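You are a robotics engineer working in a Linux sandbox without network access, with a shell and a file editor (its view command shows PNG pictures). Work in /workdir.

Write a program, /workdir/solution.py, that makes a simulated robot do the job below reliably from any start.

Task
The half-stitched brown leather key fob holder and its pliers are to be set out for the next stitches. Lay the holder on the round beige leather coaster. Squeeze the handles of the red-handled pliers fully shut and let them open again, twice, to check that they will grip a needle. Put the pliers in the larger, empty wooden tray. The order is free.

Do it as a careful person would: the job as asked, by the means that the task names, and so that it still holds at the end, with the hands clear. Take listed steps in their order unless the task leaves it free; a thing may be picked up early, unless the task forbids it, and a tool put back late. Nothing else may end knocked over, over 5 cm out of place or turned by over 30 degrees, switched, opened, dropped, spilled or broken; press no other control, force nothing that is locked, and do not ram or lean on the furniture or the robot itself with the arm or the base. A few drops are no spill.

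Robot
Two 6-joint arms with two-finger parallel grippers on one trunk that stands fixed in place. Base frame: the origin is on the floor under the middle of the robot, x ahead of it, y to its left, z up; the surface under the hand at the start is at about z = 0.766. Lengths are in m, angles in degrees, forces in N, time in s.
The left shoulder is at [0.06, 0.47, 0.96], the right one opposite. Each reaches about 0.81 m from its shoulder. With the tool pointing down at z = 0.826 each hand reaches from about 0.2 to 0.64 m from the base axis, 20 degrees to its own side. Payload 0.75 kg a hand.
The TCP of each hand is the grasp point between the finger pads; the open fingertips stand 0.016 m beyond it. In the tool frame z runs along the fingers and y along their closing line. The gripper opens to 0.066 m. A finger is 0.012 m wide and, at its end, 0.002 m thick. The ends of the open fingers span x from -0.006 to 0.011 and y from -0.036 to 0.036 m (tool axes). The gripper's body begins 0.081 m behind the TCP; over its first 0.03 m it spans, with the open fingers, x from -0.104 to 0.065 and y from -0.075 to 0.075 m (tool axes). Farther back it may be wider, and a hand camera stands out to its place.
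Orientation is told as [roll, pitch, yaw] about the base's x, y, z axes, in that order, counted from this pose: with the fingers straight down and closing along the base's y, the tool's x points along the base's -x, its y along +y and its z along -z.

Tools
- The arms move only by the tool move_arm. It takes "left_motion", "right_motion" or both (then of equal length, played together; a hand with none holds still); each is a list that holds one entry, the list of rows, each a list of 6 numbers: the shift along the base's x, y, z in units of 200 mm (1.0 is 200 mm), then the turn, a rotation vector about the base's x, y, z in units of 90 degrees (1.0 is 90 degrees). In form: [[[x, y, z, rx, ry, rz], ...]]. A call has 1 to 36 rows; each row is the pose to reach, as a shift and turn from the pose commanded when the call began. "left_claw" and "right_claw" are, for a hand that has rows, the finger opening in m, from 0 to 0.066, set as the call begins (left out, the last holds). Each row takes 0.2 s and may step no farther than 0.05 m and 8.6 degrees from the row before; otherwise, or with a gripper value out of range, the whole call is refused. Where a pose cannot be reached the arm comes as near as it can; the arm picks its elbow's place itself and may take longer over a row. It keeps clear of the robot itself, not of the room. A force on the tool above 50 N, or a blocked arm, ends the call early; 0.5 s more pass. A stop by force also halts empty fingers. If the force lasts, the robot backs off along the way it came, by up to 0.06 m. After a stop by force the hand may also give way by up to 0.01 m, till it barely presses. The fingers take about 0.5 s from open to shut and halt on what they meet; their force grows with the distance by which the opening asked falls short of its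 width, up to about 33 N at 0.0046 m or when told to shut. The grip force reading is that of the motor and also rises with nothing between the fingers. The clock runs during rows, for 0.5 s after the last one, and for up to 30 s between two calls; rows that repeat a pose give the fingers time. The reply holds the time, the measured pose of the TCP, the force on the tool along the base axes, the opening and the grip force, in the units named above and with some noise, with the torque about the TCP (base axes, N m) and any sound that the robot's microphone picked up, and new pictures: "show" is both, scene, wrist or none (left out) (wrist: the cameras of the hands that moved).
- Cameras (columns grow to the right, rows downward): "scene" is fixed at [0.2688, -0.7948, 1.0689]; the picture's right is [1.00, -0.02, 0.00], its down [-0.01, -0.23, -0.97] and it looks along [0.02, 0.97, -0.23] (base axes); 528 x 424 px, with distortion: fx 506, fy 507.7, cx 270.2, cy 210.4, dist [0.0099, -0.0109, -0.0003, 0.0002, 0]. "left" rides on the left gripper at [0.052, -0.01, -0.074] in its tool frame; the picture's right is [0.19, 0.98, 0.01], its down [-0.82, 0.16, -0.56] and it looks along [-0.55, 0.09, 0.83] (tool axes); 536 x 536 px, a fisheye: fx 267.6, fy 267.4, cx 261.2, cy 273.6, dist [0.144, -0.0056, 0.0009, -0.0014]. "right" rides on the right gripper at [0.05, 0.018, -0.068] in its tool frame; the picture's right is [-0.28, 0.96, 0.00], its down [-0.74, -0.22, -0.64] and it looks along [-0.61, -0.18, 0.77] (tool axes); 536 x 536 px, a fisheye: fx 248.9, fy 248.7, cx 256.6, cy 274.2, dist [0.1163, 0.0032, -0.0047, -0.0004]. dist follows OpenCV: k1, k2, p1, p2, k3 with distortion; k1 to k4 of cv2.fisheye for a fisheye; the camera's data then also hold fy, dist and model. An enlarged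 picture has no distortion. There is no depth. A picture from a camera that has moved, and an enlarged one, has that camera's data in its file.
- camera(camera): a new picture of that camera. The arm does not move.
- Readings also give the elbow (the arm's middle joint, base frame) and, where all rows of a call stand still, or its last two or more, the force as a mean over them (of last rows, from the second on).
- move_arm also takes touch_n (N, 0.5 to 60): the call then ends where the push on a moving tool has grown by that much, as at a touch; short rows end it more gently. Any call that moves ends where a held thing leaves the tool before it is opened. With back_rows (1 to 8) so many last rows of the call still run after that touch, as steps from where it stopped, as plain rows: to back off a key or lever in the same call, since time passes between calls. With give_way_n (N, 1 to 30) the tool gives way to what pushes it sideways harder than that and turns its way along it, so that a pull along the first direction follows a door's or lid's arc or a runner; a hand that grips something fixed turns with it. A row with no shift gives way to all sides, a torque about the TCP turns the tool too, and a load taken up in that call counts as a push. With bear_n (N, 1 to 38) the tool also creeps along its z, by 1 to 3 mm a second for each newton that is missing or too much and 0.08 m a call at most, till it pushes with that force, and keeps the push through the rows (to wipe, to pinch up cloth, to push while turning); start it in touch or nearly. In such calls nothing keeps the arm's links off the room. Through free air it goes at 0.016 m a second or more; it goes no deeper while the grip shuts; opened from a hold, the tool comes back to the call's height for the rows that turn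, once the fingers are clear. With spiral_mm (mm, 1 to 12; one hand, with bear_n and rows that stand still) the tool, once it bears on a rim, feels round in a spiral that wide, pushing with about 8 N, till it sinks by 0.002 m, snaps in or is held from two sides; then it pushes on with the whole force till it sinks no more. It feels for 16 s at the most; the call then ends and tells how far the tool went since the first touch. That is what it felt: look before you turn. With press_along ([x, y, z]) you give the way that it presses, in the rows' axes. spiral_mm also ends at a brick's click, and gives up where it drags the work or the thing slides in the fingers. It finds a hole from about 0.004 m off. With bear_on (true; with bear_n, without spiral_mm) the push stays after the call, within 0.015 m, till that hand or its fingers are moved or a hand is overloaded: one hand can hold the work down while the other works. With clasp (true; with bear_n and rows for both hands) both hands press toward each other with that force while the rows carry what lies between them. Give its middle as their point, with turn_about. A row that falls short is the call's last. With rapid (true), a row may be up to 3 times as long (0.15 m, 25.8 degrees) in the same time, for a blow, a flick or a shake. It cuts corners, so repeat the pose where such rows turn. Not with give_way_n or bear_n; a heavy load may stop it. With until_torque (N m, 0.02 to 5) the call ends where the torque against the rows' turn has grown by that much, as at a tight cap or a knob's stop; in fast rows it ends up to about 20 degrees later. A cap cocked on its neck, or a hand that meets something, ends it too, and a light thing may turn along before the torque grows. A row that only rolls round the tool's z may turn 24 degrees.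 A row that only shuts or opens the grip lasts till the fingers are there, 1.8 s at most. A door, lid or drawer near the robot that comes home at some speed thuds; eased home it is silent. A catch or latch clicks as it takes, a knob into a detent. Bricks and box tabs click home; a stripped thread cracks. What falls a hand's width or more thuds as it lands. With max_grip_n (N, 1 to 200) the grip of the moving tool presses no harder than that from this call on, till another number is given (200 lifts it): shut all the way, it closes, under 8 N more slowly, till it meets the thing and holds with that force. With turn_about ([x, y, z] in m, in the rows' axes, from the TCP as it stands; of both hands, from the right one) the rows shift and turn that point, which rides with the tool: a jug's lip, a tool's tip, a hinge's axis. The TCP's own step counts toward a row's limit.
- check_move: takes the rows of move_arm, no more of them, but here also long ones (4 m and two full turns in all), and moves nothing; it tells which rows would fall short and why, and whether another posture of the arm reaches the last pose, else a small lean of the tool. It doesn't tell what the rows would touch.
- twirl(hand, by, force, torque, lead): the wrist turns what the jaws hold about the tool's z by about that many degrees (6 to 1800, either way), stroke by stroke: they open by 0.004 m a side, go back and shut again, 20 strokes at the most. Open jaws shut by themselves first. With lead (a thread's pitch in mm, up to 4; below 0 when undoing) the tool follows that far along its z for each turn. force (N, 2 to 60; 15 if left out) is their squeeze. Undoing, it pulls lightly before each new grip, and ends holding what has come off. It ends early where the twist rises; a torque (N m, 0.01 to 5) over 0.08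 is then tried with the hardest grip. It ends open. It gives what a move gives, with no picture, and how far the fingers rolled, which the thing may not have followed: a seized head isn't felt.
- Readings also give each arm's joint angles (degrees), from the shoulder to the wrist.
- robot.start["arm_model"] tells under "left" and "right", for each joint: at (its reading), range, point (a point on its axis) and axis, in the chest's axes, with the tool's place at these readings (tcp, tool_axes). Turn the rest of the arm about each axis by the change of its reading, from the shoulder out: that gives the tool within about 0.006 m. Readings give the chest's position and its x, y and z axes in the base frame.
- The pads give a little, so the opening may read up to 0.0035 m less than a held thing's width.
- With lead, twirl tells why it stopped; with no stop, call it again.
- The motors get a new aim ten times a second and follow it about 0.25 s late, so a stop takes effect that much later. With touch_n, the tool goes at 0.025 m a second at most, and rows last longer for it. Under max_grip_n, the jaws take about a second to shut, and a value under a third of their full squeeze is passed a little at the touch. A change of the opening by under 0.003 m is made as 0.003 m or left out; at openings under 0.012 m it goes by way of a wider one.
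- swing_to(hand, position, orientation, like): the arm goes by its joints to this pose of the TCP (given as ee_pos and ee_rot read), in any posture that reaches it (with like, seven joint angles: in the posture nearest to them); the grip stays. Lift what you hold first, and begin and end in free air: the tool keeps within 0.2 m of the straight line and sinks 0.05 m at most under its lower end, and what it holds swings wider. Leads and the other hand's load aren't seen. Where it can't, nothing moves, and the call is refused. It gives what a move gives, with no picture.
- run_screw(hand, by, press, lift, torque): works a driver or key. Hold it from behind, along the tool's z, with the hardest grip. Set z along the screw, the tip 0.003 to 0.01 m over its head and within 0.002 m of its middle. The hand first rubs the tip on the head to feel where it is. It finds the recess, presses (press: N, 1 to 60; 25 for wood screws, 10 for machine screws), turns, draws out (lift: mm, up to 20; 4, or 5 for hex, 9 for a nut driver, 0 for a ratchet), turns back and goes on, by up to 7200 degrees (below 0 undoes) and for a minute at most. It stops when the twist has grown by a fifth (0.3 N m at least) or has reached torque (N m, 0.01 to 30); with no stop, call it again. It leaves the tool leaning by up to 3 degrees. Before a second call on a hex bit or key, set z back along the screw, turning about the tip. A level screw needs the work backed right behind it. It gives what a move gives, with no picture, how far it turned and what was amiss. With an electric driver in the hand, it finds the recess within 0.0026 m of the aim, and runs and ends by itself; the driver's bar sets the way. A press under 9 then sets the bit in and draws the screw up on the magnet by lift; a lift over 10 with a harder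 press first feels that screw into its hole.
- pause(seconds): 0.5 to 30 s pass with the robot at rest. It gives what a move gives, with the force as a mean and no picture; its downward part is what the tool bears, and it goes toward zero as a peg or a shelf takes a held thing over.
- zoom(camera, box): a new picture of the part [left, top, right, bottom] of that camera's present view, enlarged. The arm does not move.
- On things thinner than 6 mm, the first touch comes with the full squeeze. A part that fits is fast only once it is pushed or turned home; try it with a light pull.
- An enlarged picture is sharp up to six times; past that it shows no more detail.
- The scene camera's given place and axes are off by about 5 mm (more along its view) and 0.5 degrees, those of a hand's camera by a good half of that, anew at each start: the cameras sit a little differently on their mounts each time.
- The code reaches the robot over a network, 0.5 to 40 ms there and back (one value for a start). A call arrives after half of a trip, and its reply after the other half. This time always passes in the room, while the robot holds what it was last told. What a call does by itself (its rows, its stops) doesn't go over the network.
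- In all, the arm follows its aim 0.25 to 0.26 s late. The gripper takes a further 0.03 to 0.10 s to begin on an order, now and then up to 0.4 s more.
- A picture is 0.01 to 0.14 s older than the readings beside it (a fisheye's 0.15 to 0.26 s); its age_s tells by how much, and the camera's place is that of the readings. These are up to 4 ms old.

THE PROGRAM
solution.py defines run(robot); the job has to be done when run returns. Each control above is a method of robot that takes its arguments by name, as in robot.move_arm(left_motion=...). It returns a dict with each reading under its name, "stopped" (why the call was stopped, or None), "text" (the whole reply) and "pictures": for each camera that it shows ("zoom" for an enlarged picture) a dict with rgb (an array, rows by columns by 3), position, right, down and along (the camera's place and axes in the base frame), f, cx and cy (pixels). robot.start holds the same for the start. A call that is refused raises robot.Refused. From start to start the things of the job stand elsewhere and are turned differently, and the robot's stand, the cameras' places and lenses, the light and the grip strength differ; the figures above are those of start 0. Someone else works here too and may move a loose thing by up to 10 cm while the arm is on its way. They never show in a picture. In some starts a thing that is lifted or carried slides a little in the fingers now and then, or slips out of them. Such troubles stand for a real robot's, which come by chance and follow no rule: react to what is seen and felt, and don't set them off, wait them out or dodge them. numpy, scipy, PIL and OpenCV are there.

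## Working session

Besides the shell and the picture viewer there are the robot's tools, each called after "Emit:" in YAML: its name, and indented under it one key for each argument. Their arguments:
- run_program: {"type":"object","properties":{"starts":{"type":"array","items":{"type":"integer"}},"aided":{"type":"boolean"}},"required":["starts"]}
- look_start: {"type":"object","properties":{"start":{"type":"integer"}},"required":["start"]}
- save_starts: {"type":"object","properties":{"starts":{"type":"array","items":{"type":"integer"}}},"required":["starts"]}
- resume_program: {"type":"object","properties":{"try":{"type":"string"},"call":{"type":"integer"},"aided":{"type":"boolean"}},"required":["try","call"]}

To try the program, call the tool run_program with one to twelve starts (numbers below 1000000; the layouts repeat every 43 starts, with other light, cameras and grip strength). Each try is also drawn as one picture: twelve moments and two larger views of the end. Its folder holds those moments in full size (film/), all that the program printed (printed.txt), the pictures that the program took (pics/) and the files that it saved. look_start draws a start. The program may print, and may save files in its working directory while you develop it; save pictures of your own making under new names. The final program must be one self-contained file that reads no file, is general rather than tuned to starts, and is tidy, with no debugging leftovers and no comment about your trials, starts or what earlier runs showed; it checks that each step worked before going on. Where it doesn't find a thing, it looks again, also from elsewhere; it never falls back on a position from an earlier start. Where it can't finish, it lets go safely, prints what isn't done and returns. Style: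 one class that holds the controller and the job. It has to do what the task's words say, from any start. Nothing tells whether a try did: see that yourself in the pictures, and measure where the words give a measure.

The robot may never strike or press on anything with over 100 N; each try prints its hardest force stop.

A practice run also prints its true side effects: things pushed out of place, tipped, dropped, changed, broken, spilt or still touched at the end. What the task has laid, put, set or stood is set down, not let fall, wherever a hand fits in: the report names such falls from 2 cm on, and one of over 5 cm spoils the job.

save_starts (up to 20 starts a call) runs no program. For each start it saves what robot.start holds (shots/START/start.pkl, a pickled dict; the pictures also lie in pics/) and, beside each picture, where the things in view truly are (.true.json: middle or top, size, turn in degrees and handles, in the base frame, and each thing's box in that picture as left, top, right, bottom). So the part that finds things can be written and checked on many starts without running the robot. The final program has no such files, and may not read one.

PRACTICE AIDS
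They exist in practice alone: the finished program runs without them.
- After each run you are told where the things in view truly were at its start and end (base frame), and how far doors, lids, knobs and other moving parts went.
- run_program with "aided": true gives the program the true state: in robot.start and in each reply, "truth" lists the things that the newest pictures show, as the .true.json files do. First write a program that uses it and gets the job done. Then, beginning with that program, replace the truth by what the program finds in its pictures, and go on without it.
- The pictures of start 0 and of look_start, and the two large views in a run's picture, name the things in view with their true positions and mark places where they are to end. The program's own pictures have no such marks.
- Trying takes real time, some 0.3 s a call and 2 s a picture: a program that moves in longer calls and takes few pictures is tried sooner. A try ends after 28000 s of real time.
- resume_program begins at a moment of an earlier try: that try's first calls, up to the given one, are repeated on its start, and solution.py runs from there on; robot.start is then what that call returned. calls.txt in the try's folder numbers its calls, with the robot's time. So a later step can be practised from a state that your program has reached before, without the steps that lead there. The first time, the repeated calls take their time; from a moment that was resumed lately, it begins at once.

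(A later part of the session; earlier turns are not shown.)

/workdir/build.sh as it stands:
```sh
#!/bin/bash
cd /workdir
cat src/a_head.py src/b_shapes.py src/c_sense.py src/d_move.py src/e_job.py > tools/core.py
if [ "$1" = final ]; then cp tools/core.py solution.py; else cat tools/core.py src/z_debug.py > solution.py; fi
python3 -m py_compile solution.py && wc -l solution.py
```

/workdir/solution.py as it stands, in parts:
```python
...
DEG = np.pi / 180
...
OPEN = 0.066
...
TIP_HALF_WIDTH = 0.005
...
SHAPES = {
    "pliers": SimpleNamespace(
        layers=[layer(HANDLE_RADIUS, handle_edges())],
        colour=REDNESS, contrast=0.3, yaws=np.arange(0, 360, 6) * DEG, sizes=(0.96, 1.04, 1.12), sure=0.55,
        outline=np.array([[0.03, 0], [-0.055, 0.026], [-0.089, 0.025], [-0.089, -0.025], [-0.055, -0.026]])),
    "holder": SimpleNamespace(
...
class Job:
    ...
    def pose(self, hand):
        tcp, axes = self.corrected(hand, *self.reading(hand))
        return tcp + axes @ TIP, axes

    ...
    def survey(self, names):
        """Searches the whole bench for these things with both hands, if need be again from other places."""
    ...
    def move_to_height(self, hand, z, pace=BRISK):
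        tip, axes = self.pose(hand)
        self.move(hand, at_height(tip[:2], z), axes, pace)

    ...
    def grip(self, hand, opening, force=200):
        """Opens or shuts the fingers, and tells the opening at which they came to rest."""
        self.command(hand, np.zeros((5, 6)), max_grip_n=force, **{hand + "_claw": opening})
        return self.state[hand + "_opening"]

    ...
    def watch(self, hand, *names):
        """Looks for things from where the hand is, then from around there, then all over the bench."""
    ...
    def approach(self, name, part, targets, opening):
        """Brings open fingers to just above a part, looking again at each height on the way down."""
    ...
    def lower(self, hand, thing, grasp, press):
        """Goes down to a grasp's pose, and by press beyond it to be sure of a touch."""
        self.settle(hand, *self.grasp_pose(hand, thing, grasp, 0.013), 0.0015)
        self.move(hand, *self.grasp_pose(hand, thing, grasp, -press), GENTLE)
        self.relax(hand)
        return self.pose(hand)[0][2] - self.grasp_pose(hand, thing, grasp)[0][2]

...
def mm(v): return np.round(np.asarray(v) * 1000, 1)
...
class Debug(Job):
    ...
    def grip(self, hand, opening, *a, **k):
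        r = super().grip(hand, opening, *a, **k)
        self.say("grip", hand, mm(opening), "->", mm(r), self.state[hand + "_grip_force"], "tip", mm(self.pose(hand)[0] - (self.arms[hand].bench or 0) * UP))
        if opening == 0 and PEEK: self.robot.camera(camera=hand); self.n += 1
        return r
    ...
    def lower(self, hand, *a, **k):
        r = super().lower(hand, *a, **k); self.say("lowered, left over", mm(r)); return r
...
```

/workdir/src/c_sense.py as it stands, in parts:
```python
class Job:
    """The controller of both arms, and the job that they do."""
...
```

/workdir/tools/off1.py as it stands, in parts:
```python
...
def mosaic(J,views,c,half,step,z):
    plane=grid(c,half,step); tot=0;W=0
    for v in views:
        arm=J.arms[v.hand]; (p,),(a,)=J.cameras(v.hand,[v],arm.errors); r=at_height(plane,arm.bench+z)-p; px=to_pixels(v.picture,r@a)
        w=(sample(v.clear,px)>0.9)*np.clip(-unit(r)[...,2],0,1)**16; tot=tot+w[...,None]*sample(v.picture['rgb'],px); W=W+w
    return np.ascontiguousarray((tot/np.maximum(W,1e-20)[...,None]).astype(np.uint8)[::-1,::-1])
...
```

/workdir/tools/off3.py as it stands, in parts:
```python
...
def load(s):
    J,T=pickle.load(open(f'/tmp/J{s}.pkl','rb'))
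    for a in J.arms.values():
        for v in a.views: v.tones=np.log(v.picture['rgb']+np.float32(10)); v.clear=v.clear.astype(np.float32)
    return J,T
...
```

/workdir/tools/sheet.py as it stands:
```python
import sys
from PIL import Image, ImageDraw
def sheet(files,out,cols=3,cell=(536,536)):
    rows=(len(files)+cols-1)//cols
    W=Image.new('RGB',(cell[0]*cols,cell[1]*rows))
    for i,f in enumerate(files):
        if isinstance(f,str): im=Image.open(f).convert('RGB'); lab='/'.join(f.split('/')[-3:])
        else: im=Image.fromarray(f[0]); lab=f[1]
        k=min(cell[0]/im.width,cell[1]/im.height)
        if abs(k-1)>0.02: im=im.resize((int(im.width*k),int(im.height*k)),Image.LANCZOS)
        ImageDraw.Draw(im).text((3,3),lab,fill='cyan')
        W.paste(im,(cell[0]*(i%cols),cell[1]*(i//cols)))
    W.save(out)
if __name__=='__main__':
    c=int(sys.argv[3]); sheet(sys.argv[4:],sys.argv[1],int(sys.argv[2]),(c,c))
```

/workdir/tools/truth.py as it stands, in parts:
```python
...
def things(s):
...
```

```bash
cd /workdir && cat runs/004_start3/log.txt | grep -v "  cal" | cut -c1-150 | tail -n +18; echo; tail -22 runs/004_start0/log.txt | cut -c1-170
```

```text
[28 t50]   move right [300.  -60.  955.3] err [1.2 0.2 6.2] [-0.9 -1.3  0.1] F [8.6, 14.4, 0.2] open 65.9 str 534.0
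[30 t53]   move right [ 330.  -240.   955.3] err [-0.5  0.7  4.6] [ 0.3 -0.2 -0.3] F [12.6, 11.8, 3.0] open 65.9 str 423.3
[32 t59]   move right [ 270.  -420.   202.1] err [-0.9  0.4  4.2] [ 1.3  0.3 -0.1] F [12.3, 5.3, 1.2] open 65.9 str 307.4
[32 t59] see pliers left 6 xy [431.4   7.8] yaw 30.9 size 0.966 lift 0.0 score 0.69 seen 1.00 [0.41, 0.37, 0.36]
[32 t59] see pliers right 6 xy [434.1   2.3] yaw 30.1 size 0.958 lift 0.0 score 0.75 seen 1.00 [0.44, 0.39, 0.0]
[32 t59] see holder left 6 xy [571.9  41.3] yaw 38.8 size 0.958 lift 0.0 score 0.64 seen 1.00 [0.33, 0.0, 0.0]
[32 t59] see holder right 6 xy [574.6  35.5] yaw 38.1 size 0.949 lift 0.0 score 0.80 seen 1.00 [0.39, 0.38, 0.37]
[32 t59] see coaster left 6 xy [411.7 160.1] yaw 2.4 size 0.955 lift 0.0 score 0.95 seen 1.00 [0.43, 0.41, 0.39]
[32 t59] see coaster right 6 xy [414.3 152.6] yaw 1.8 size 0.946 lift 0.0 score 0.94 seen 1.00 [0.63, 0.59, 0.4]
[32 t59] see tray left 6 xy [ 368.5 -252.6] yaw 81.7 size 0.931 lift 0.0 score 0.81 seen 0.93 [0.62, 0.52, 0.46]
[32 t59] see tray right 6 xy [ 369.7 -255.2] yaw 80.9 size 0.927 lift 0.0 score 0.92 seen 1.00 [0.6, 0.59, 0.47]
[32 t59] plan pliers handles right [0. 5. 0.] 0.01  xy [434.1   2.3] yaw 30.1 size 0.958 lift 0.0
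[33 t92]   move right [384.3 -26.5 206.3] err [ -0.6  -2.4 -12.2] [-1.3  0.5  0.4] F [-17.1, -23.7, -7.6] open 65.9 str 574.8
[34 t94]   move right [384.3 -26.5 110.4] err [-0.1 -0.6  0.4] [ 0.1 -0.1  0.3] F [3.4, 4.7, 6.8] open 65.9 str 547.2
[35 t95] see pliers right 1 xy [433.5   2.1] yaw 30.3 size 0.956 lift 0.0 score 0.78 seen 1.00 [0.46, 0.39, 0.39]
[35 t95] plan pliers handles right [0. 5. 0.] 0.01  xy [433.5   2.1] yaw 30.3 size 0.956 lift 0.0
[36 t98]   move right [384.  -26.8  50.4] err [-1.1 -2.1 -1.1] [ 0.1  0.  -0.1] F [3.5, 4.8, 5.5] open 65.9 str 535.1
[37 t98] see pliers right 1 xy [433.7   1.8] yaw 30.2 size 0.956 lift 0.0 score 0.79 seen 1.00 [0.47, 0.4, 0.39]
[38 t101]   move right [384.2 -27.1  20.4] err [1.2 2.7 2.3] [ 0.7 -0.4  0. ] F [-0.8, -2.5, 5.1] open 65.9 str 535.0
[39 t102]   move right [384.2 -27.1  20.4] err [-0.6 -0.3 -0.4] [-0.1  0.2  0. ] F [-12.2, -15.7, 2.6] open 65.9 str 535.4
[40 t103] see pliers right 1 xy [433.9   2.1] yaw 30.2 size 0.956 lift 0.0 score 0.79 seen 1.00 [0.47, 0.4, 0.39]
[41 t105]   move right [384.3 -26.8  13.4] err [-1.1 -0.6 -2.7] [-0.2  0.3 -0. ] F [-2.0, -3.5, 4.7] open 65.9 str 535.2
[42 t107]   move right [384.3 -26.8  -4.6] err [-0.2  0.1  4.2] [ 0.1  0.1 -0. ] F [-4.0, -4.9, 11.2] open 65.9 str 534.7
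[43 t108] lowered, left over -1.0
[44 t110] grip right 0.0 -> 37.7 29.4 tip [384.6 -27.   -0.5]
[46 t111] grip right 66.0 -> 65.7 0.0 tip [384.6 -26.9  -0.4]
[47 t113] grip right 0.0 -> 37.7 28.7 tip [385.1 -27.1  -0.6]
[49 t115] grip right 66.0 -> 65.7 0.0 tip [385.4 -27.3  -0.6]
[50 t117]   move right [385.4 -27.3  50. ] err [ 0.4  0.9 -1.7] [-0.1  0.2 -0.3] F [-2.6, -2.4, -9.7] open 65.7 str 539.1
[51 t119]   move right [385.8 -26.4 110. ] err [ 0.7  0.8 -0.2] [-0.  -0.1  0.2] F [-1.1, -0.9, -8.8] open 65.7 str 549.9
[51 t119] plan pliers joint right [ 0. 10.  0.] 0.31 in_tray xy [ 374.2 -226.9] yaw 80.9 size 0.956 lift 4.6
[52 t120]   move right [433.    1.6 110.9] err [-2.2  1.  -0.4] [0.3 0.5 0.2] F [-21.4, -25.8, -2.7] open 65.7 str 581.2
[53 t121] see pliers right 1 xy [436.6   4. ] yaw 31.3 size 0.958 lift 0.0 score 0.80 seen 1.00 [0.47, 0.42, 0.4]
[53 t121] plan pliers joint right [ 0. 10.  0.] 0.33 in_tray xy [ 374.2 -226.8] yaw 80.9 size 0.958 lift 4.6
[54 t124]   move right [435.8   3.5  50.9] err [ 0.3 -0.7 -0.4] [ 0.4 -0.1 -0.2] F [3.8, 6.0, 6.2] open 65.7 str 573.1
[55 t125] see pliers right 1 xy [436.7   3.8] yaw 31.3 size 0.955 lift 0.0 score 0.81 seen 1.00 [0.58, 0.41, 0.41]
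[56 t127]   move right [435.9   3.3  20.9] err [-1.3 -1.7 -1.6] [-0.5  0.1  0.3] F [-6.7, -9.5, 5.4] open 65.7 str 572.3
[57 t128]   move right [435.9   3.3  20.9] err [ 0.1  0.9 -0.2] [-0.1 -0.1  0.2] F [-18.0, -21.6, 3.7] open 65.7 str 573.4
[58 t129] see pliers right 1 xy [436.    3.8] yaw 31.3 size 0.954 lift 0.0 score 0.82 seen 0.97 [0.64, 0.45, 0.43]
[59 t132] grip right 34.0 -> 33.6 0.1 tip [436.8   4.8  20.6]
[60 t133]   move right [435.2   3.3  13.9] err [0.1 0.1 0.1] [ 0.3  0.1 -0. ] F [-8.0, -8.9, 3.7] open 33.6 str 571.4
[61 t135]   move right [435.2   3.3  -4.1] err [0.8 3.4 3.8] [ 0.9 -0.3  0.2] F [3.9, 5.4, 6.7] open 33.7 str 571.3
[62 t136] lowered, left over 0.4
[63 t137] grip right 0.0 -> 12.6 29.5 tip [435.7   7.9   1.3]
[65 t140]   move right [435.7   7.9  41.3] err [ 0.5  0.5 -4.6] [-0.3  0.3  0.1] F [-2.8, -1.6, -9.7] open 12.6 str 576.1
[66 t145]   move right [ 374.  -227.8   40.9] err [-0.2  2.7  9.3] [1.2 0.8 0.1] F [13.0, 10.1, -6.6] open 12.6 str 381.1
[67 t146] MISS tray right 1 xy [ 369.6 -261.6] yaw 81.2 size 0.908 lift 0.0 score 0.52 seen 0.40 [0.52, 0.48, 0.46]
[68 t149]   move right [ 374.  -227.8   18.5] err [-0.6  0.2  2. ] [0.3 0.1 0.1] F [4.3, 2.4, 5.6] open 12.6 str 375.7
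[69 t151]   move right [ 374.  -227.8    1.5] err [1.1 1.6 6.3] [ 0.6 -0.4 -0.3] F [-6.6, -5.1, 18.7] open 12.5 str 375.0
[70 t152] lowered, left over 1.9
[71 t154] grip right 34.0 -> 33.5 0.1 tip [ 375.4 -224.7    7.8]
[72 t156]   move right [ 375.4 -224.7   50. ] err [2.8 3.  2.4] [ 0.3 -0.6  0.4] F [-2.1, -2.0, -10.4] open 33.5 str 381.4
[73 t158]   move right [ 378.3 -221.7  110. ] err [ 0.6  0.6 -0.6] [ 0.  -0.1  0.4] F [-0.5, -0.7, -10.8] open 33.5 str 394.7
[74 t161] grip right 66.0 -> 65.5 0.1 tip [ 378.5 -220.4  109.8]
[75 t161] see pliers right 1 xy [ 375.  -227.1] yaw 82.3 size 0.971 lift 4.6 score 0.74 seen 1.00 [0.54, 0.37, 0.36]
[75 t161] plan holder dome right [ 0. 50.  0.] 1.2 on_coaster xy [414.3 152.6] yaw 58.1 size 0.949 lift 3.3
[76 t166]   move right [577.6  37.8 122.4] err [ 1.4 -0.2 -3.2] [-1.6 -0.6 -1.1] F [-18.6, -22.1, 2.5] open 65.5 str 569.0
[77 t167] see holder right 1 xy [576.1  36.5] yaw 38.5 size 0.956 lift 0.0 score 0.85 seen 0.89 [0.56, 0.0, 0.0]
[77 t167] plan holder dome right [ 0. 50.  0.] 1.22 on_coaster xy [414.3 152.6] yaw 58.5 size 0.956 lift 3.3
[78 t170]   move right [579.1  38.9  62.4] err [-0.3 -0.3  0. ] [-0.1  0.1  0. ] F [-0.5, 1.0, 4.7] open 65.5 str 564.6
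[79 t170] see holder right 1 xy [576.2  36.2] yaw 38.4 size 0.971 lift 0.0 score 0.78 seen 1.00 [0.51, 0.3, 0.0]
[80 t173]   move right [579.3  38.6  32.6] err [-1.  -0.2 -1.6] [-0.1  0.4  0.1] F [-15.8, -18.2, 7.9] open 65.5 str 565.6
[81 t174] see holder right 1 xy [574.6  35.2] yaw 38.0 size 0.948 lift 0.0 score 0.67 seen 1.00 [0.43, 0.41, 0.41]
[82 t176]   move right [577.6  37.6  25.4] err [1.7 0.1 1.6] [ 0.3 -0.4  0.1] F [-1.4, -1.9, 5.4] open 65.5 str 564.3
[83 t177]   move right [577.6  37.6  25.4] err [-0.8 -0.1 -1.2] [ 0.1  0.2 -0.1] F [-14.1, -18.6, 6.7] open 65.5 str 564.2
[84 t179]   move right [577.6  37.6  12.4] err [ 1.  -0.4 -0.3] [-0.1 -0.   0.4] F [-14.7, -17.9, 8.3] open 65.5 str 565.8
[85 t180] lowered, left over 0.2
[86 t182] grip right 0.0 -> 38.8 17.4 tip [582.7  34.5  14. ]
[88 t184]   move right [582.7  34.5  54. ] err [-0.4  0.8 -8.5] [-0.2  0.1  0.2] F [17.4, 18.9, -11.3] open 38.8 str 565.7
[89 t189]   move right [416.3 155.8  52.4] err [-2.2 -2.1 -3.9] [-0.6  0.7  0.1] F [-4.3, -5.7, 4.2] open 38.8 str 556.4
[90 t190] MISS coaster right 1 xy [410.5 150.1] yaw 9.8 size 0.867 lift 0.0 score 0.58 seen 1.00 [0.42, 0.33, 0.31]
[91 t192]   move right [416.3 155.8  28.7] err [-1.1  0.9  1.7] [-0.1 -0.1  0.5] F [-11.1, -22.3, 7.2] open 38.8 str 558.6
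[92 t193]   move right [416.3 155.8  28.7] err [1.  1.5 1.6] [ 0.4 -0.2  0.3] F [2.5, 4.4, 5.0] open 38.8 str 559.0
[93 t194]   move right [416.3 155.8  28.7] err [ 1.4 -2.3 -2.1] [-0.7  0.3 -0.4] F [0.1, -2.8, 0.7] open 38.8 str 559.0
[94 t195]   move right [416.3 155.8  28.7] err [-1.4 -0.6 -3.6] [ 0.  -0.   0.1] F [7.8, 12.6, -0.8] open 38.8 str 557.3
[95 t197]   move right [416.3 155.8  11.7] err [-1.1  1.7  4.5] [0.2 0.2 0.2] F [-11.8, -20.3, 8.7] open 38.8 str 560.1
[96 t198] lowered, left over 0.5
[97 t200] grip right 66.0 -> 65.8 0.0 tip [415.9 157.5  16.4]
[98 t202]   move right [415.9 157.5  50. ] err [0.3 3.1 1.9] [0.5 0.2 0. ] F [12.4, 25.3, -10.4] open 65.8 str 560.5
[99 t204]   move right [416.2 160.6 110. ] err [-0.   0.5 -3.2] [-0.6  0.2  0.1] F [3.6, 4.9, -8.8] open 65.8 str 563.8
[100 t204] see holder right 1 xy [412.5 154.1] yaw 59.3 size 0.948 lift 3.3 score 0.87 seen 0.93 [0.62, 0.33, 0.0]
[101 t207]   move right [416.3 161.1 202.6] err [ 1.2  3.6 -1.8] [-0.2  0.1  0.3] F [-0.8, -1.6, -8.5] open 65.8 str 582.7
[102 t213]   move right [ 270.  -420.   202.6] err [-1.3 -0.9 19.9] [-0.2 -1.7 -0. ] F [10.0, 4.9, 1.1] open 65.8 str 313.3

[70 t151] plan holder dome left [-12.  40.  -6.] 2.51 on_coaster xy [438.1 235.2] yaw 11.9 size 0.975 lift 3.4
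[71 t154]   move right [ 371.5 -118.4  200.9] err [ 0.1  1.5 -1.8] [0.2 0.3 0.2] F [0.2, 0.4, -8.7] open 65.6 str 487.2
[72 t157]   move right [ 270.  -420.   200.9] err [-0.3  0.3  8.4] [-0.7 -0.7 -0.1] F [11.4, 4.6, 0.9] open 65.6 str 316.2
[73 t162]   move left [600.9  75.7 204.6] err [ -8.4   9.9 -18.2] [ 1.5  0.8 -0.6] F [10.8, -11.5, 5.2] open 65.9 str 601.1
[74 t164]   move left [600.9  75.7 122. ] err [-2.2  0.   1.1] [ 0.4 -0.1 -0. ] F [0.3, -0.2, 4.6] open 65.9 str 595.8
[75 t164]   cal left 593 [ 0.1 -0.1 -1.4 -1.4 -3.6  0.1 -0.1 -0. ] 764.4 mount [ 53.4  -8.2 -73. ]
[75 t164] see holder left 1 xy [598.8  74.4] yaw 32.0 size 0.980 lift 0.0 score 0.80 seen 0.95 [0.58, 0.26, 0.0]
[75 t164] plan holder dome left [-16.  45.  -3.] 2.54 on_coaster xy [438.1 235.2] yaw 2.0 size 0.980 lift 3.4
[76 t168]   move left [602.1  76.4  62.4] err [-2.8  0.3 -0.7] [-0.4  0.2 -0.4] F [-6.0, 6.7, 3.9] open 65.9 str 580.4
[77 t168]   cal left 686 [ 0.1 -0.1 -1.4 -1.3 -3.6  0.1 -0.1 -0. ] 764.5 mount [ 53.4  -8.2 -73. ]
[77 t168] see holder left 1 xy [598.6  75.2] yaw 31.5 size 0.994 lift 0.0 score 0.76 seen 1.00 [0.58, 0.38, 0.22]
[78 t171]   move left [602.   77.2  32.5] err [-1.2 -0.1 -1.2] [ 0.  -0.1 -0.1] F [-18.8, 20.1, 5.1] open 65.9 str 580.4
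[79 t172]   cal left 839 [ 0.1 -0.1 -1.4 -1.3 -3.6  0.1 -0.1 -0. ] 764.5 mount [ 53.4  -8.2 -73. ]
[79 t172] see holder left 1 xy [596.3  74.4] yaw 31.6 size 0.963 lift 0.0 score 0.63 seen 1.00 [0.33, 0.2, 0.0]
[80 t174]   move left [599.6  76.4  25.2] err [ 2.  -0.3  1.8] [-0.2 -0.4 -0. ] F [-19.0, 22.5, 4.5] open 65.9 str 580.9
[81 t175]   move left [599.6  76.4  25.2] err [-1.4  1.1 -1.7] [ 0.3 -0.   0. ] F [-11.5, 14.1, 3.7] open 65.9 str 579.7
[82 t176]   move left [599.6  76.4  25.2] err [ 0.1  0.8 -1.7] [ 0.2 -0.1 -0.3] F [-5.2, 5.0, 2.9] open 65.9 str 579.8
[83 t178]   move left [599.6  76.4  12.2] err [0.1 0.2 0.6] [ 0.1  0.1 -0.1] F [-16.6, 17.6, 6.2] open 65.9 str 581.3
[84 t179] lowered, left over 2.5
[85 t181] grip left 0.0 -> 38.7 18.5 tip [601.7  75.   17.6]
[87 t184]   move left [601.7  75.   57.6] err [-0.7 -0.7 -6.4] [ 0.3  0.5 -0.2] F [-0.1, 2.2, -7.7] open 38.4 str 583.2
[88 t188] STOP the left hand was stopped: stopped in row 14 (left hand): the held thing left the tool; the commanded pose is now the measured one F [-0.5, 2.3, -0.1] open
```

View /workdir/runs/004_start0/film.png

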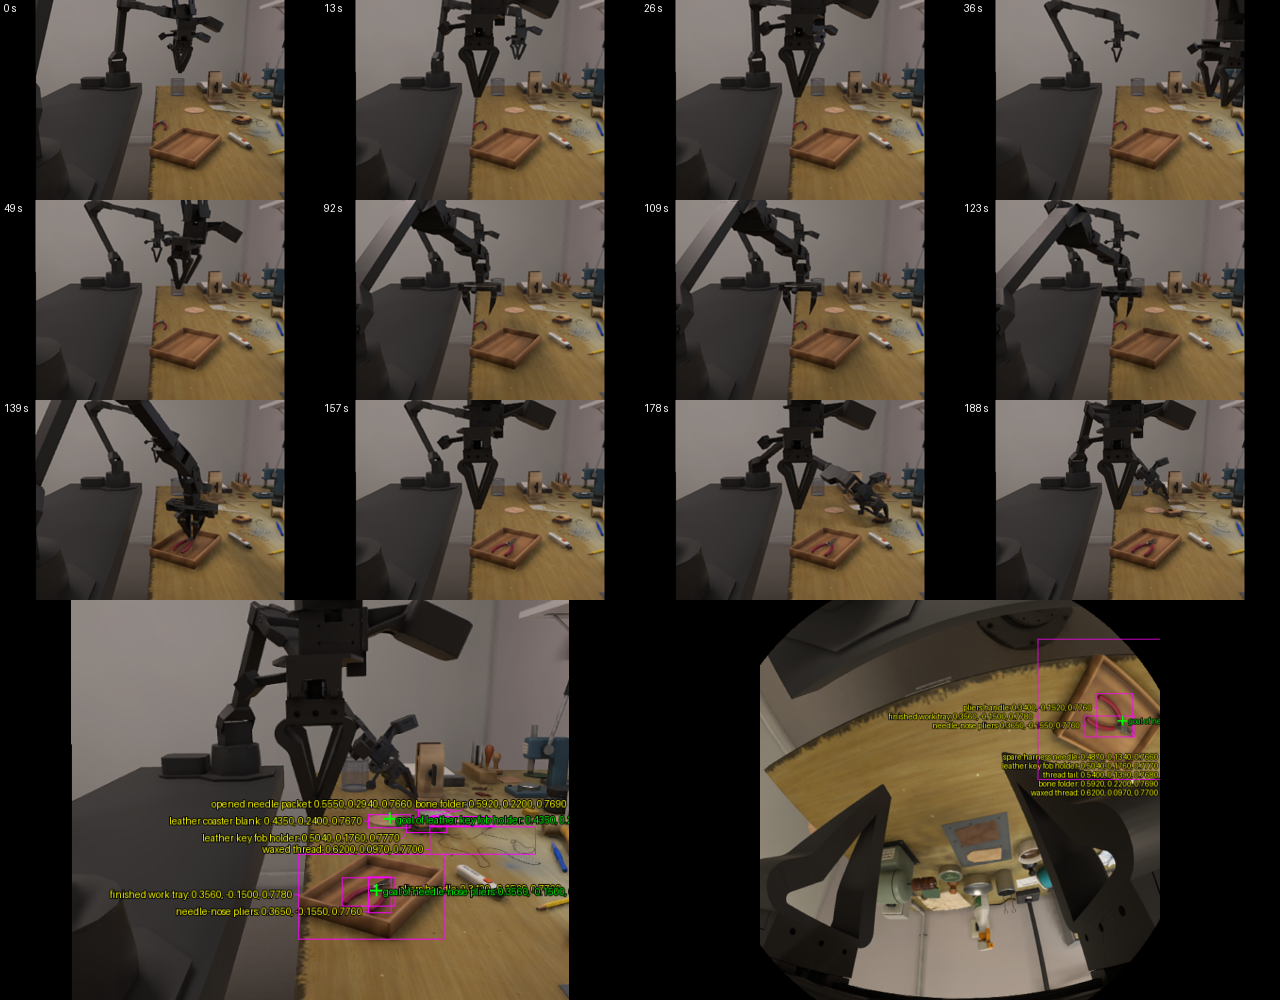

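```bash
cd /workdir && ls runs/004_start0/pics | grep png | tail -8; ls runs/004_start3/pics | grep png | tail -14; tail -3 runs/004_start0/log.txt; tail -3 runs/004_start0/calls.txt; python3 - <<'EOF'
import sys; sys.path.insert(0,'tools')
from truth import things
import numpy as np
for s in range(20):
    T=things(s); H=np.array(T['leather key fob holder']['centre'][:2]); 
    print(s,'C',((np.array(T['leather coaster blank']['centre'][:2])-H)*1000).round(),[(k[:14],((np.array(t['centre'][:2])-H)*1000).round().tolist(),t.get('yaw'),t.get('size',[0])[0]) for k,t in T.items() if any(w in k for w in('broken','tail','spare','bone'))])
EOF
```

```text
067_right.png
074_right.png
078_right.png
088_right.png
094_left.png
097_left.png
099_left.png
107_left.png
057_right.png
061_right.png
067_right.png
069_right.png
073_right.png
080_right.png
084_right.png
094_right.png
096_right.png
099_right.png
101_right.png
108_right.png
112_right.png
123_right.png
[85 t181] grip left 0.0 -> 38.7 18.5 tip [601.7  75.   17.6]
[87 t184]   move left [601.7  75.   57.6] err [-0.7 -0.7 -6.4] [ 0.3  0.5 -0.2] F [-0.1, 2.2, -7.7] open 38.4 str 583.2
[88 t188] STOP the left hand was stopped: stopped in row 14 (left hand): the held thing left the tool; the commanded pose is now the measured one F [-0.5, 2.3, -0.1] open 0.0 tip [489.7 190.4 826.8]
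86 181.2 s camera
87 183.6 s move_arm
88 188.0 s move_arm
0 C [-162.  161.] [('bone folder', [-5.0, 141.0], -25.0, 0.144)]
1 C [-228.  199.] [('spare harness ', [-107.0, 43.0], -109.0, 0.059), ('bone folder', [-10.0, 159.0], -23.0, 0.162)]
2 C [-273.  149.] [('bone folder', [-22.0, 141.0], -18.0, 0.145)]
3 C [-158.  121.] [('spare harness ', [-107.0, 43.0], -128.0, 0.051), ('broken needle ', [-82.0, 92.0], -81.0, 0.038), ('bone folder', [-17.0, 136.0], -19.0, 0.14)]
4 C [-171.  189.] [('spare harness ', [-111.0, 71.0], -76.0, 0.052), ('thread tail', [-1.0, -37.0], None, 0)]
5 C [-222.  174.] [('spare harness ', [-100.0, 61.0], -100.0, 0.059)]
6 C [-176.  195.] [('spare harness ', [-131.0, 96.0], -126.0, 0.058), ('bone folder', [-4.0, 154.0], -25.0, 0.157), ('thread tail', [1.0, -42.0], None, 0)]
7 C [-226.  110.] [('spare harness ', [-142.0, 113.0], -49.0, 0.052), ('bone folder', [-22.0, 136.0], -18.0, 0.141), ('thread tail', [6.0, -37.0], None, 0)]
8 C [-242.  162.] [('spare harness ', [-144.0, 88.0], -128.0, 0.058), ('broken needle ', [-91.0, 100.0], -85.0, 0.043), ('bone folder', [-15.0, 154.0], -21.0, 0.158)]
9 C [-289.  115.] [('spare harness ', [-73.0, 110.0], -85.0, 0.051), ('bone folder', [1.0, 138.0], -27.0, 0.14)]
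10 C [-241.  176.] [('spare harness ', [-57.0, 62.0], -132.0, 0.059), ('bone folder', [-10.0, 158.0], -23.0, 0.161)]
11 C [-226.  201.] [('spare harness ', [-94.0, 123.0], -102.0, 0.051), ('broken needle ', [-78.0, 97.0], -76.0, 0.038)]
12 C [-165.  134.] []
13 C [-221.  131.] [('spare harness ', [-124.0, 100.0], -51.0, 0.052), ('bone folder', [-14.0, 137.0], -21.0, 0.141)]
14 C [-171.   72.] [('bone folder', [-22.0, 138.0], -17.0, 0.142)]
15 C [-316.  186.] [('spare harness ', [-106.0, 127.0], -81.0, 0.059), ('bone folder', [-11.0, 157.0], -22.0, 0.16)]
16 C [-211.  153.] [('broken needle ', [-121.0, 126.0], -36.0, 0.038), ('spare harness ', [-105.0, 129.0], -28.0, 0.051), ('bone folder', [-18.0, 135.0], -19.0, 0.138)]
17 C [-246.  175.] [('spare harness ', [-124.0, 96.0], -64.0, 0.052)]
18 C [-223.  186.] [('spare harness ', [-99.0, 74.0], -44.0, 0.054), ('broken needle ', [-125.0, 142.0], -90.0, 0.04)]
19 C [-268.  144.] [('spare harness ', [-119.0, 109.0], -128.0, 0.053), ('bone folder', [-19.0, 142.0], -19.0, 0.145)]
```

```bash
cd /workdir && python3 tools/sheet.py view/a.png 3 536 runs/004_start0/pics/{094_left,107_left,078_right}.png runs/004_start3/pics/{108_right,112_right,123_right}.png; cat > tools/dbg.py <<'EOF'
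import sys,pickle; sys.path.insert(0,'/workdir/tools')
from off1 import *
def loadrun(d):
    arms,spots=pickle.load(open(f'/workdir/runs/{d}/job.pkl','rb')); J=Job.__new__(Job); J.arms=arms
    for a in arms.values():
        for v in a.views: v.tones=np.log(v.picture['rgb']+np.float32(10)); v.clear=v.clear.astype(np.float32)
    return J,spots
EOF
python3 - <<'EOF'
import sys; sys.path.insert(0,'/workdir/tools')
from dbg import *
ims=[]
for d in ('004_start0','004_start3'):
    J,S=loadrun(d); H=[s for s in S if s['name']=='holder'][0]['thing']
    ims.append((mosaic(J,J.arms['left'].overview[2:4],H.xy+[-0.07,0.0],(0.17,0.22),0.0005,0.0),d))
sheet(ims,'view/b.png',2,(880,680))
EOF
```

```text
(no output)
```

View /workdir/view/a.png

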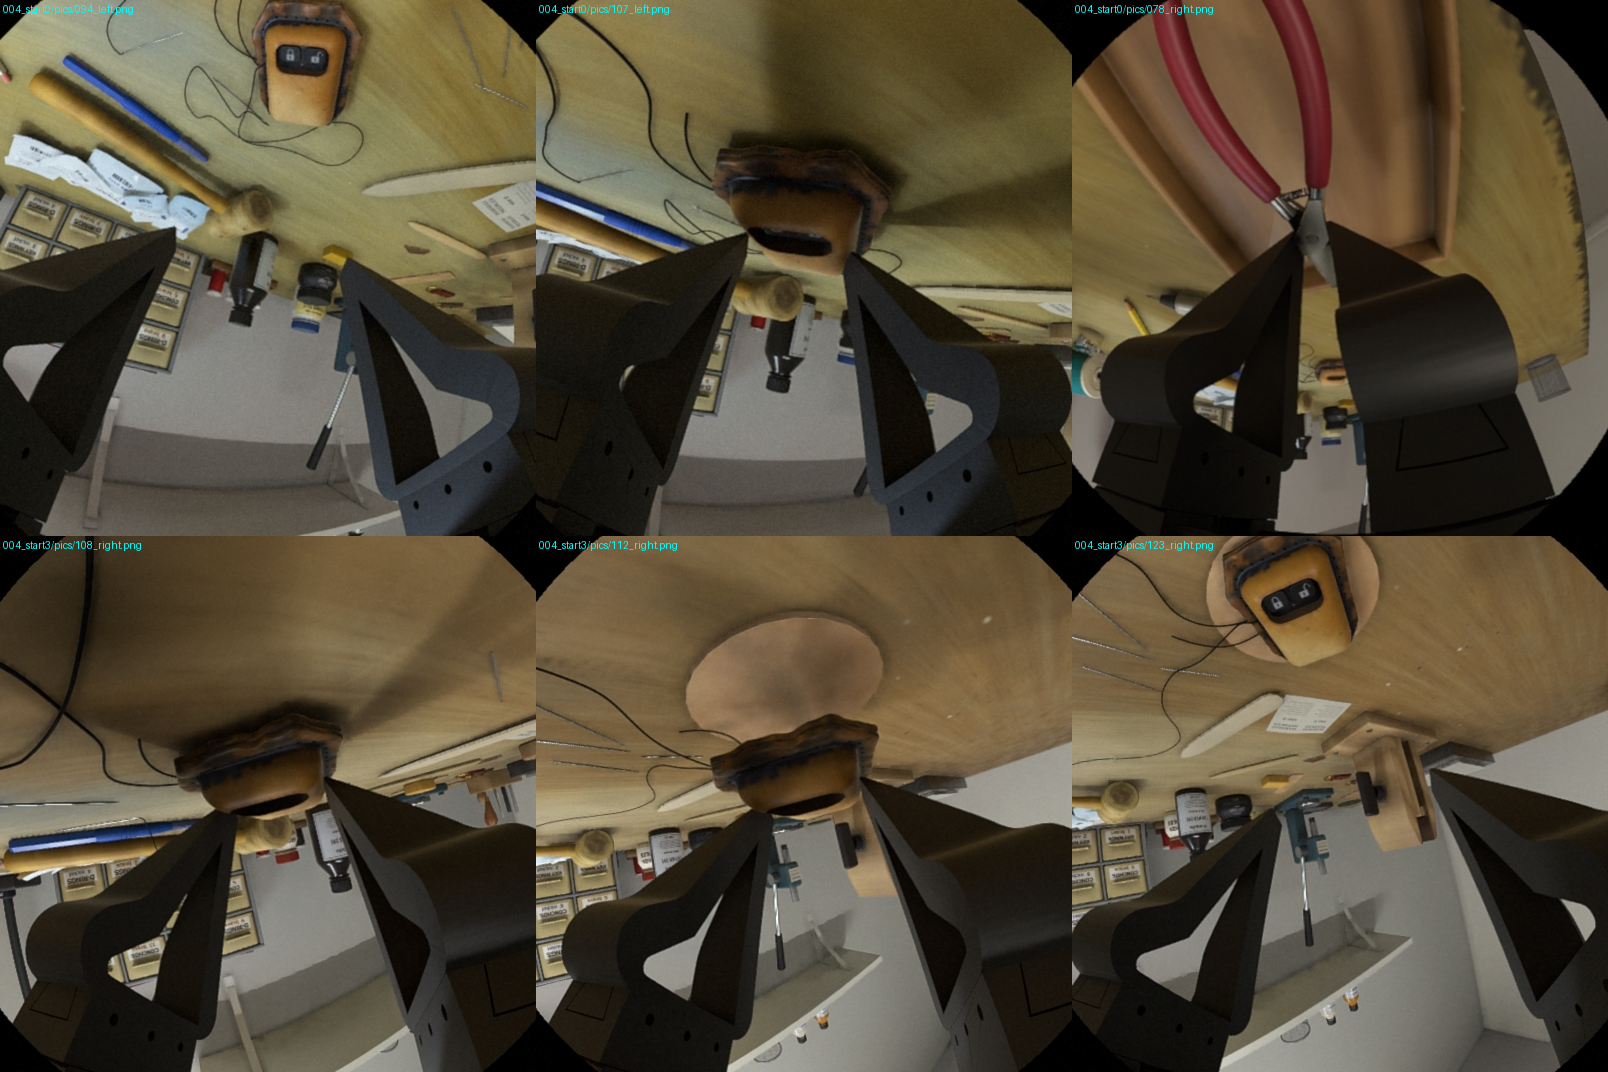

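View /workdir/view/b.png

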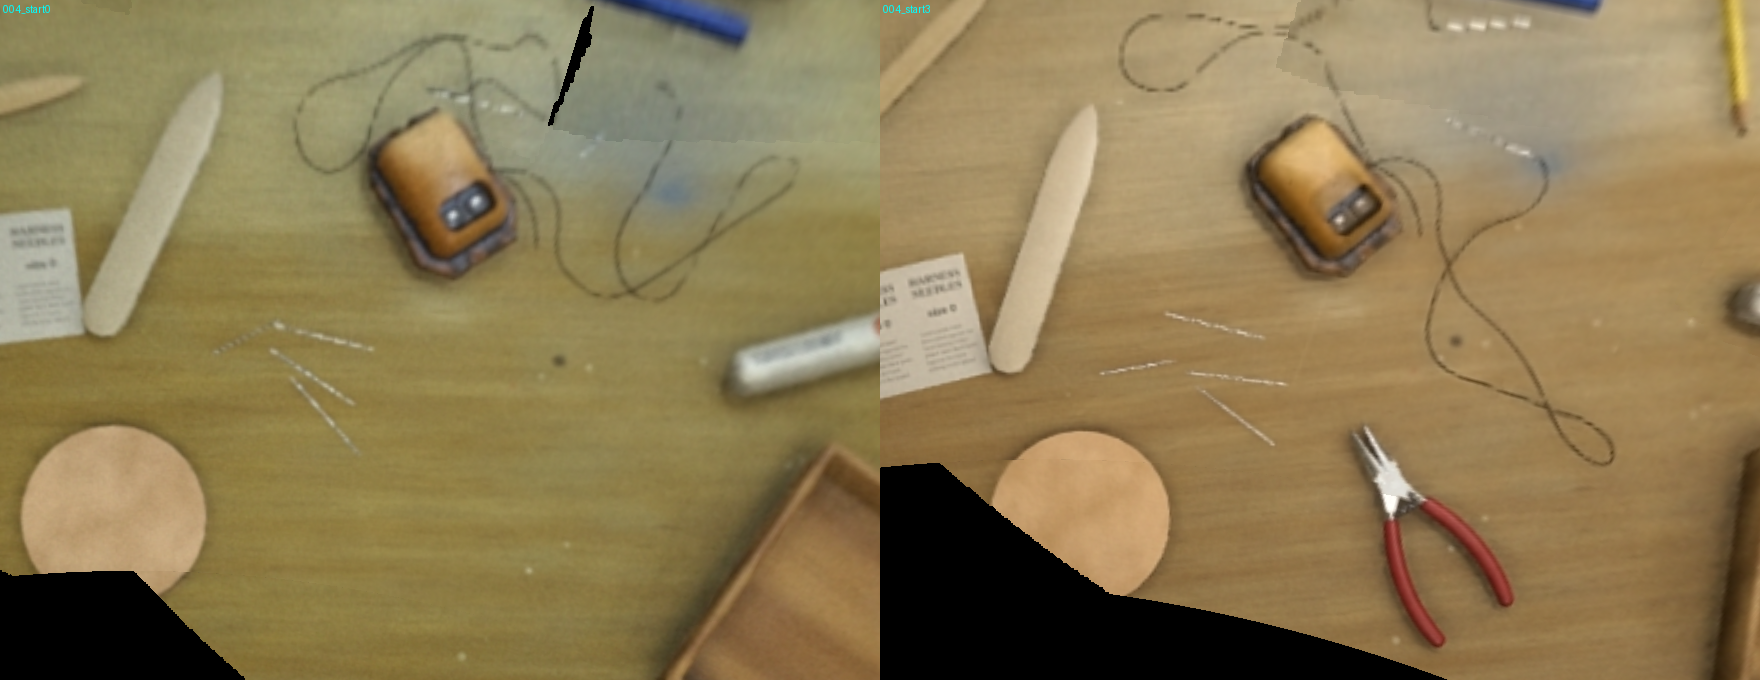

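```bash
cd /workdir && python3 - <<'EOF'
import sys; sys.path.insert(0,'/workdir/tools')
from dbg import *
ims=[]
J,S=loadrun('004_start3'); a=J.arms['right']
for V,l in ((a.overview,'before'),(a.views[-1:],'after')):
    ims.append((mosaic(J,V,(0.485,0.10),0.08,0.0003,0.0005),l))
sheet(ims,'view/b.png',2,(533,533))
EOF
cat > /tmp/exp.py <<'EOF'
def experiment(self):
    self.survey(list(SHAPES))
    plan = self.approach("holder", "dome", None, OPEN); hand = plan.hand
    for h in (0.016, 0.013, 0.011, 0.009, 0.0075, 0.006, 0.0045, 0.003, 0.0):
        thing = self.arms[hand].things["holder"]; g = plan.grasp.copy(); g[1] = h
        self.lower(hand, thing, g, 0.0)
        z0 = self.pose(hand)[0][2] - self.arms[hand].bench - TIP_HALF_WIDTH * abs(np.sin(g[3]))
        a = self.grip(hand, 0.0, 6); z1 = self.pose(hand)[0][2] - self.arms[hand].bench - TIP_HALF_WIDTH * abs(np.sin(g[3]))
        b = self.grip(hand, 0.0, 200); z2 = self.pose(hand)[0][2] - self.arms[hand].bench - TIP_HALF_WIDTH * abs(np.sin(g[3]))
        print("h", mm([z0, z1, z2]), "w", mm([a, b]), round(thing.size, 3), g[3] / DEG)
        self.grip(hand, OPEN); self.move_to_height(hand, self.arms[hand].bench + 0.035, 0.012); self.watch(hand, "holder")
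Debug.run = experiment
EOF
./build.sh; cat /tmp/exp.py >> solution.py
```

```text
961 solution.py
```

View /workdir/view/b.png

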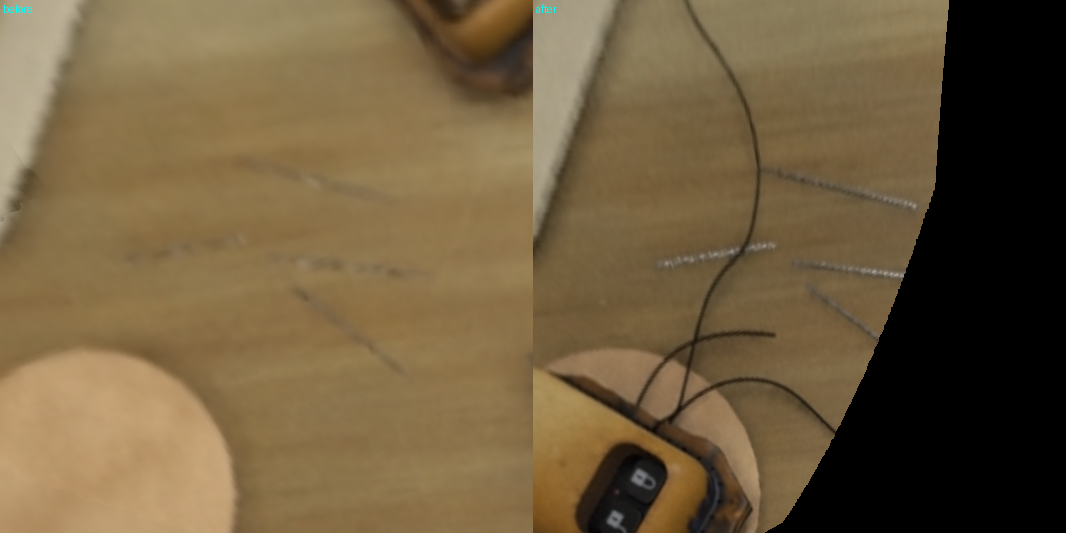

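Emit:
run_program:
  starts: [11]
  aided: true

```text
start 11: the program ran to its end; ended at 339 s after 185 calls; force stops 0; side effects: none; picture: runs/005_start11/film.png
truly, at the start (base frame, m): leather key fob holder middle [0.527, -0.12, 0.766], turned -153.0 degrees; leather coaster blank middle [0.301, 0.081, 0.757], turned -103.0 degrees; pliers handle middle [0.391, -0.024, 0.76], turned to 11.0 degrees (shut 11.0, open 0.0); needle-nose pliers middle [0.37, -0.012, 0.759], turned -138.0 degrees; finished work tray middle [0.256, -0.305, 0.766], turned -85.0 degrees; thread burner button middle [0.487, -0.339, 0.771], slid to -0.0 (shut 0.0, open 0.002); thread burner middle [0.496, -0.33, 0.763], turned -136.0 degrees; waxed thread middle [0.482, -0.201, 0.758]; spare harness needle middle [0.433, 0.003, 0.755], turned -102.0 degrees; clamp screw middle [0.525, 0.163, 0.834], turned to 0.0 degrees (shut 0.0, open 720.0); harness needle middle [0.572, -0.23, 0.756], turned 24.0 degrees; harness needle middle [0.589, -0.25, 0.756], turned -102.0 degrees; car key fob lock button middle [0.517, -0.132, 0.77], slid to -0.0 (shut 0.0, open 0.001); pencil middle [0.585, -0.364, 0.758], turned -165.0 degrees; broken needle point middle [0.449, -0.023, 0.756], turned -76.0 degrees; thread spool middle [0.5, -0.466, 0.776], turned -89.0 degrees
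truly, at the end (base frame, m): leather key fob holder middle [0.527, -0.12, 0.766], turned -158.0 degrees; leather coaster blank middle [0.301, 0.081, 0.757], turned -103.0 degrees; pliers handle middle [0.391, -0.024, 0.76], turned to 11.0 degrees (shut 11.0, open 0.0); needle-nose pliers middle [0.37, -0.012, 0.759], turned -138.0 degrees; finished work tray middle [0.256, -0.305, 0.766], turned -85.0 degrees; car key fob lock button middle [0.515, -0.131, 0.77], slid to -0.0 (shut 0.0, open 0.001); car key fob unlock button middle [0.511, -0.119, 0.77], slid to -0.0 (shut 0.0, open 0.001); car key fob middle [0.529, -0.118, 0.764], turned -158.0 degrees; thread tail middle [0.519, -0.155, 0.756]; waxed thread middle [0.583, -0.146, 0.758]; spare harness needle middle [0.493, -0.041, 0.756], turned -117.0 degrees; spare harness needle middle [0.473, -0.055, 0.756], turned -141.0 degrees; waxed thread middle [0.481, -0.2, 0.758]; pen cap middle [0.64, -0.166, 0.759], turned 155.0 degrees; harness needle middle [0.572, -0.23, 0.756], turned 24.0 degrees; broken needle point middle [0.449, -0.023, 0.756], turned -76.0 degrees
truly, parts that move: pliers handle turns from 11 (shut) to 0 (open) degrees: 11 at the start, 11 to 11 on the way, 11 at the end; thread burner button slides from 0 (shut) to 2 (open) mm: -0 at the start, -0 to -0 on the way, -0 at the end; clamp screw turns from 0 (shut) to 720 (open) degrees: 0 at the start, 0 to 0 on the way, 0 at the end; car key fob lock button slides from 0 (shut) to 1 (open) mm: -0 at the start, -0 to -0 on the way, -0 at the end; car key fob unlock button slides from 0 (shut) to 1 (open) mm: -0 at the start, -0 to -0 on the way, -0 at the end; clamp jaw slides from 0 (shut) to 7 (open) mm: 0 at the start, 0 to 0 on the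 way, 0 at the end; red key loop rivet slides from 0 (shut) to 2 (open) mm: 0 at the start, 0 to 0 on the way, 0 at the end; red key loop ring turns from -140 (shut) to 140 (open) degrees: -0 at the start, -0 to -0 on the way, -0 at the end
h [10.6 10.6 10.6] w [40.5 39.8] 0.982 10.0
h [10. 10. 10.] w [40.6 40. ] 0.976 10.0
h [10.1  8.1  8. ] w [47.  46.4] 0.976 10.0
h [7.6 8.8 8.7] w [47.  46.6] 0.973 10.0
h [4.5 4.  4. ] w [52.6 51.8] 0.972 10.0
h [5.2 5.2 5.2] w [52.6 51.8] 0.973 10.0
h [4.7 4.7 4.7] w [52.6 52. ] 0.972 10.0
h [0.5 0.4 0.4] w [52.6 51.8] 0.97 10.0
h [1.1 1.1 1.1] w [52.6 51.8] 0.973 10.0
calls 185 cpu 76
```

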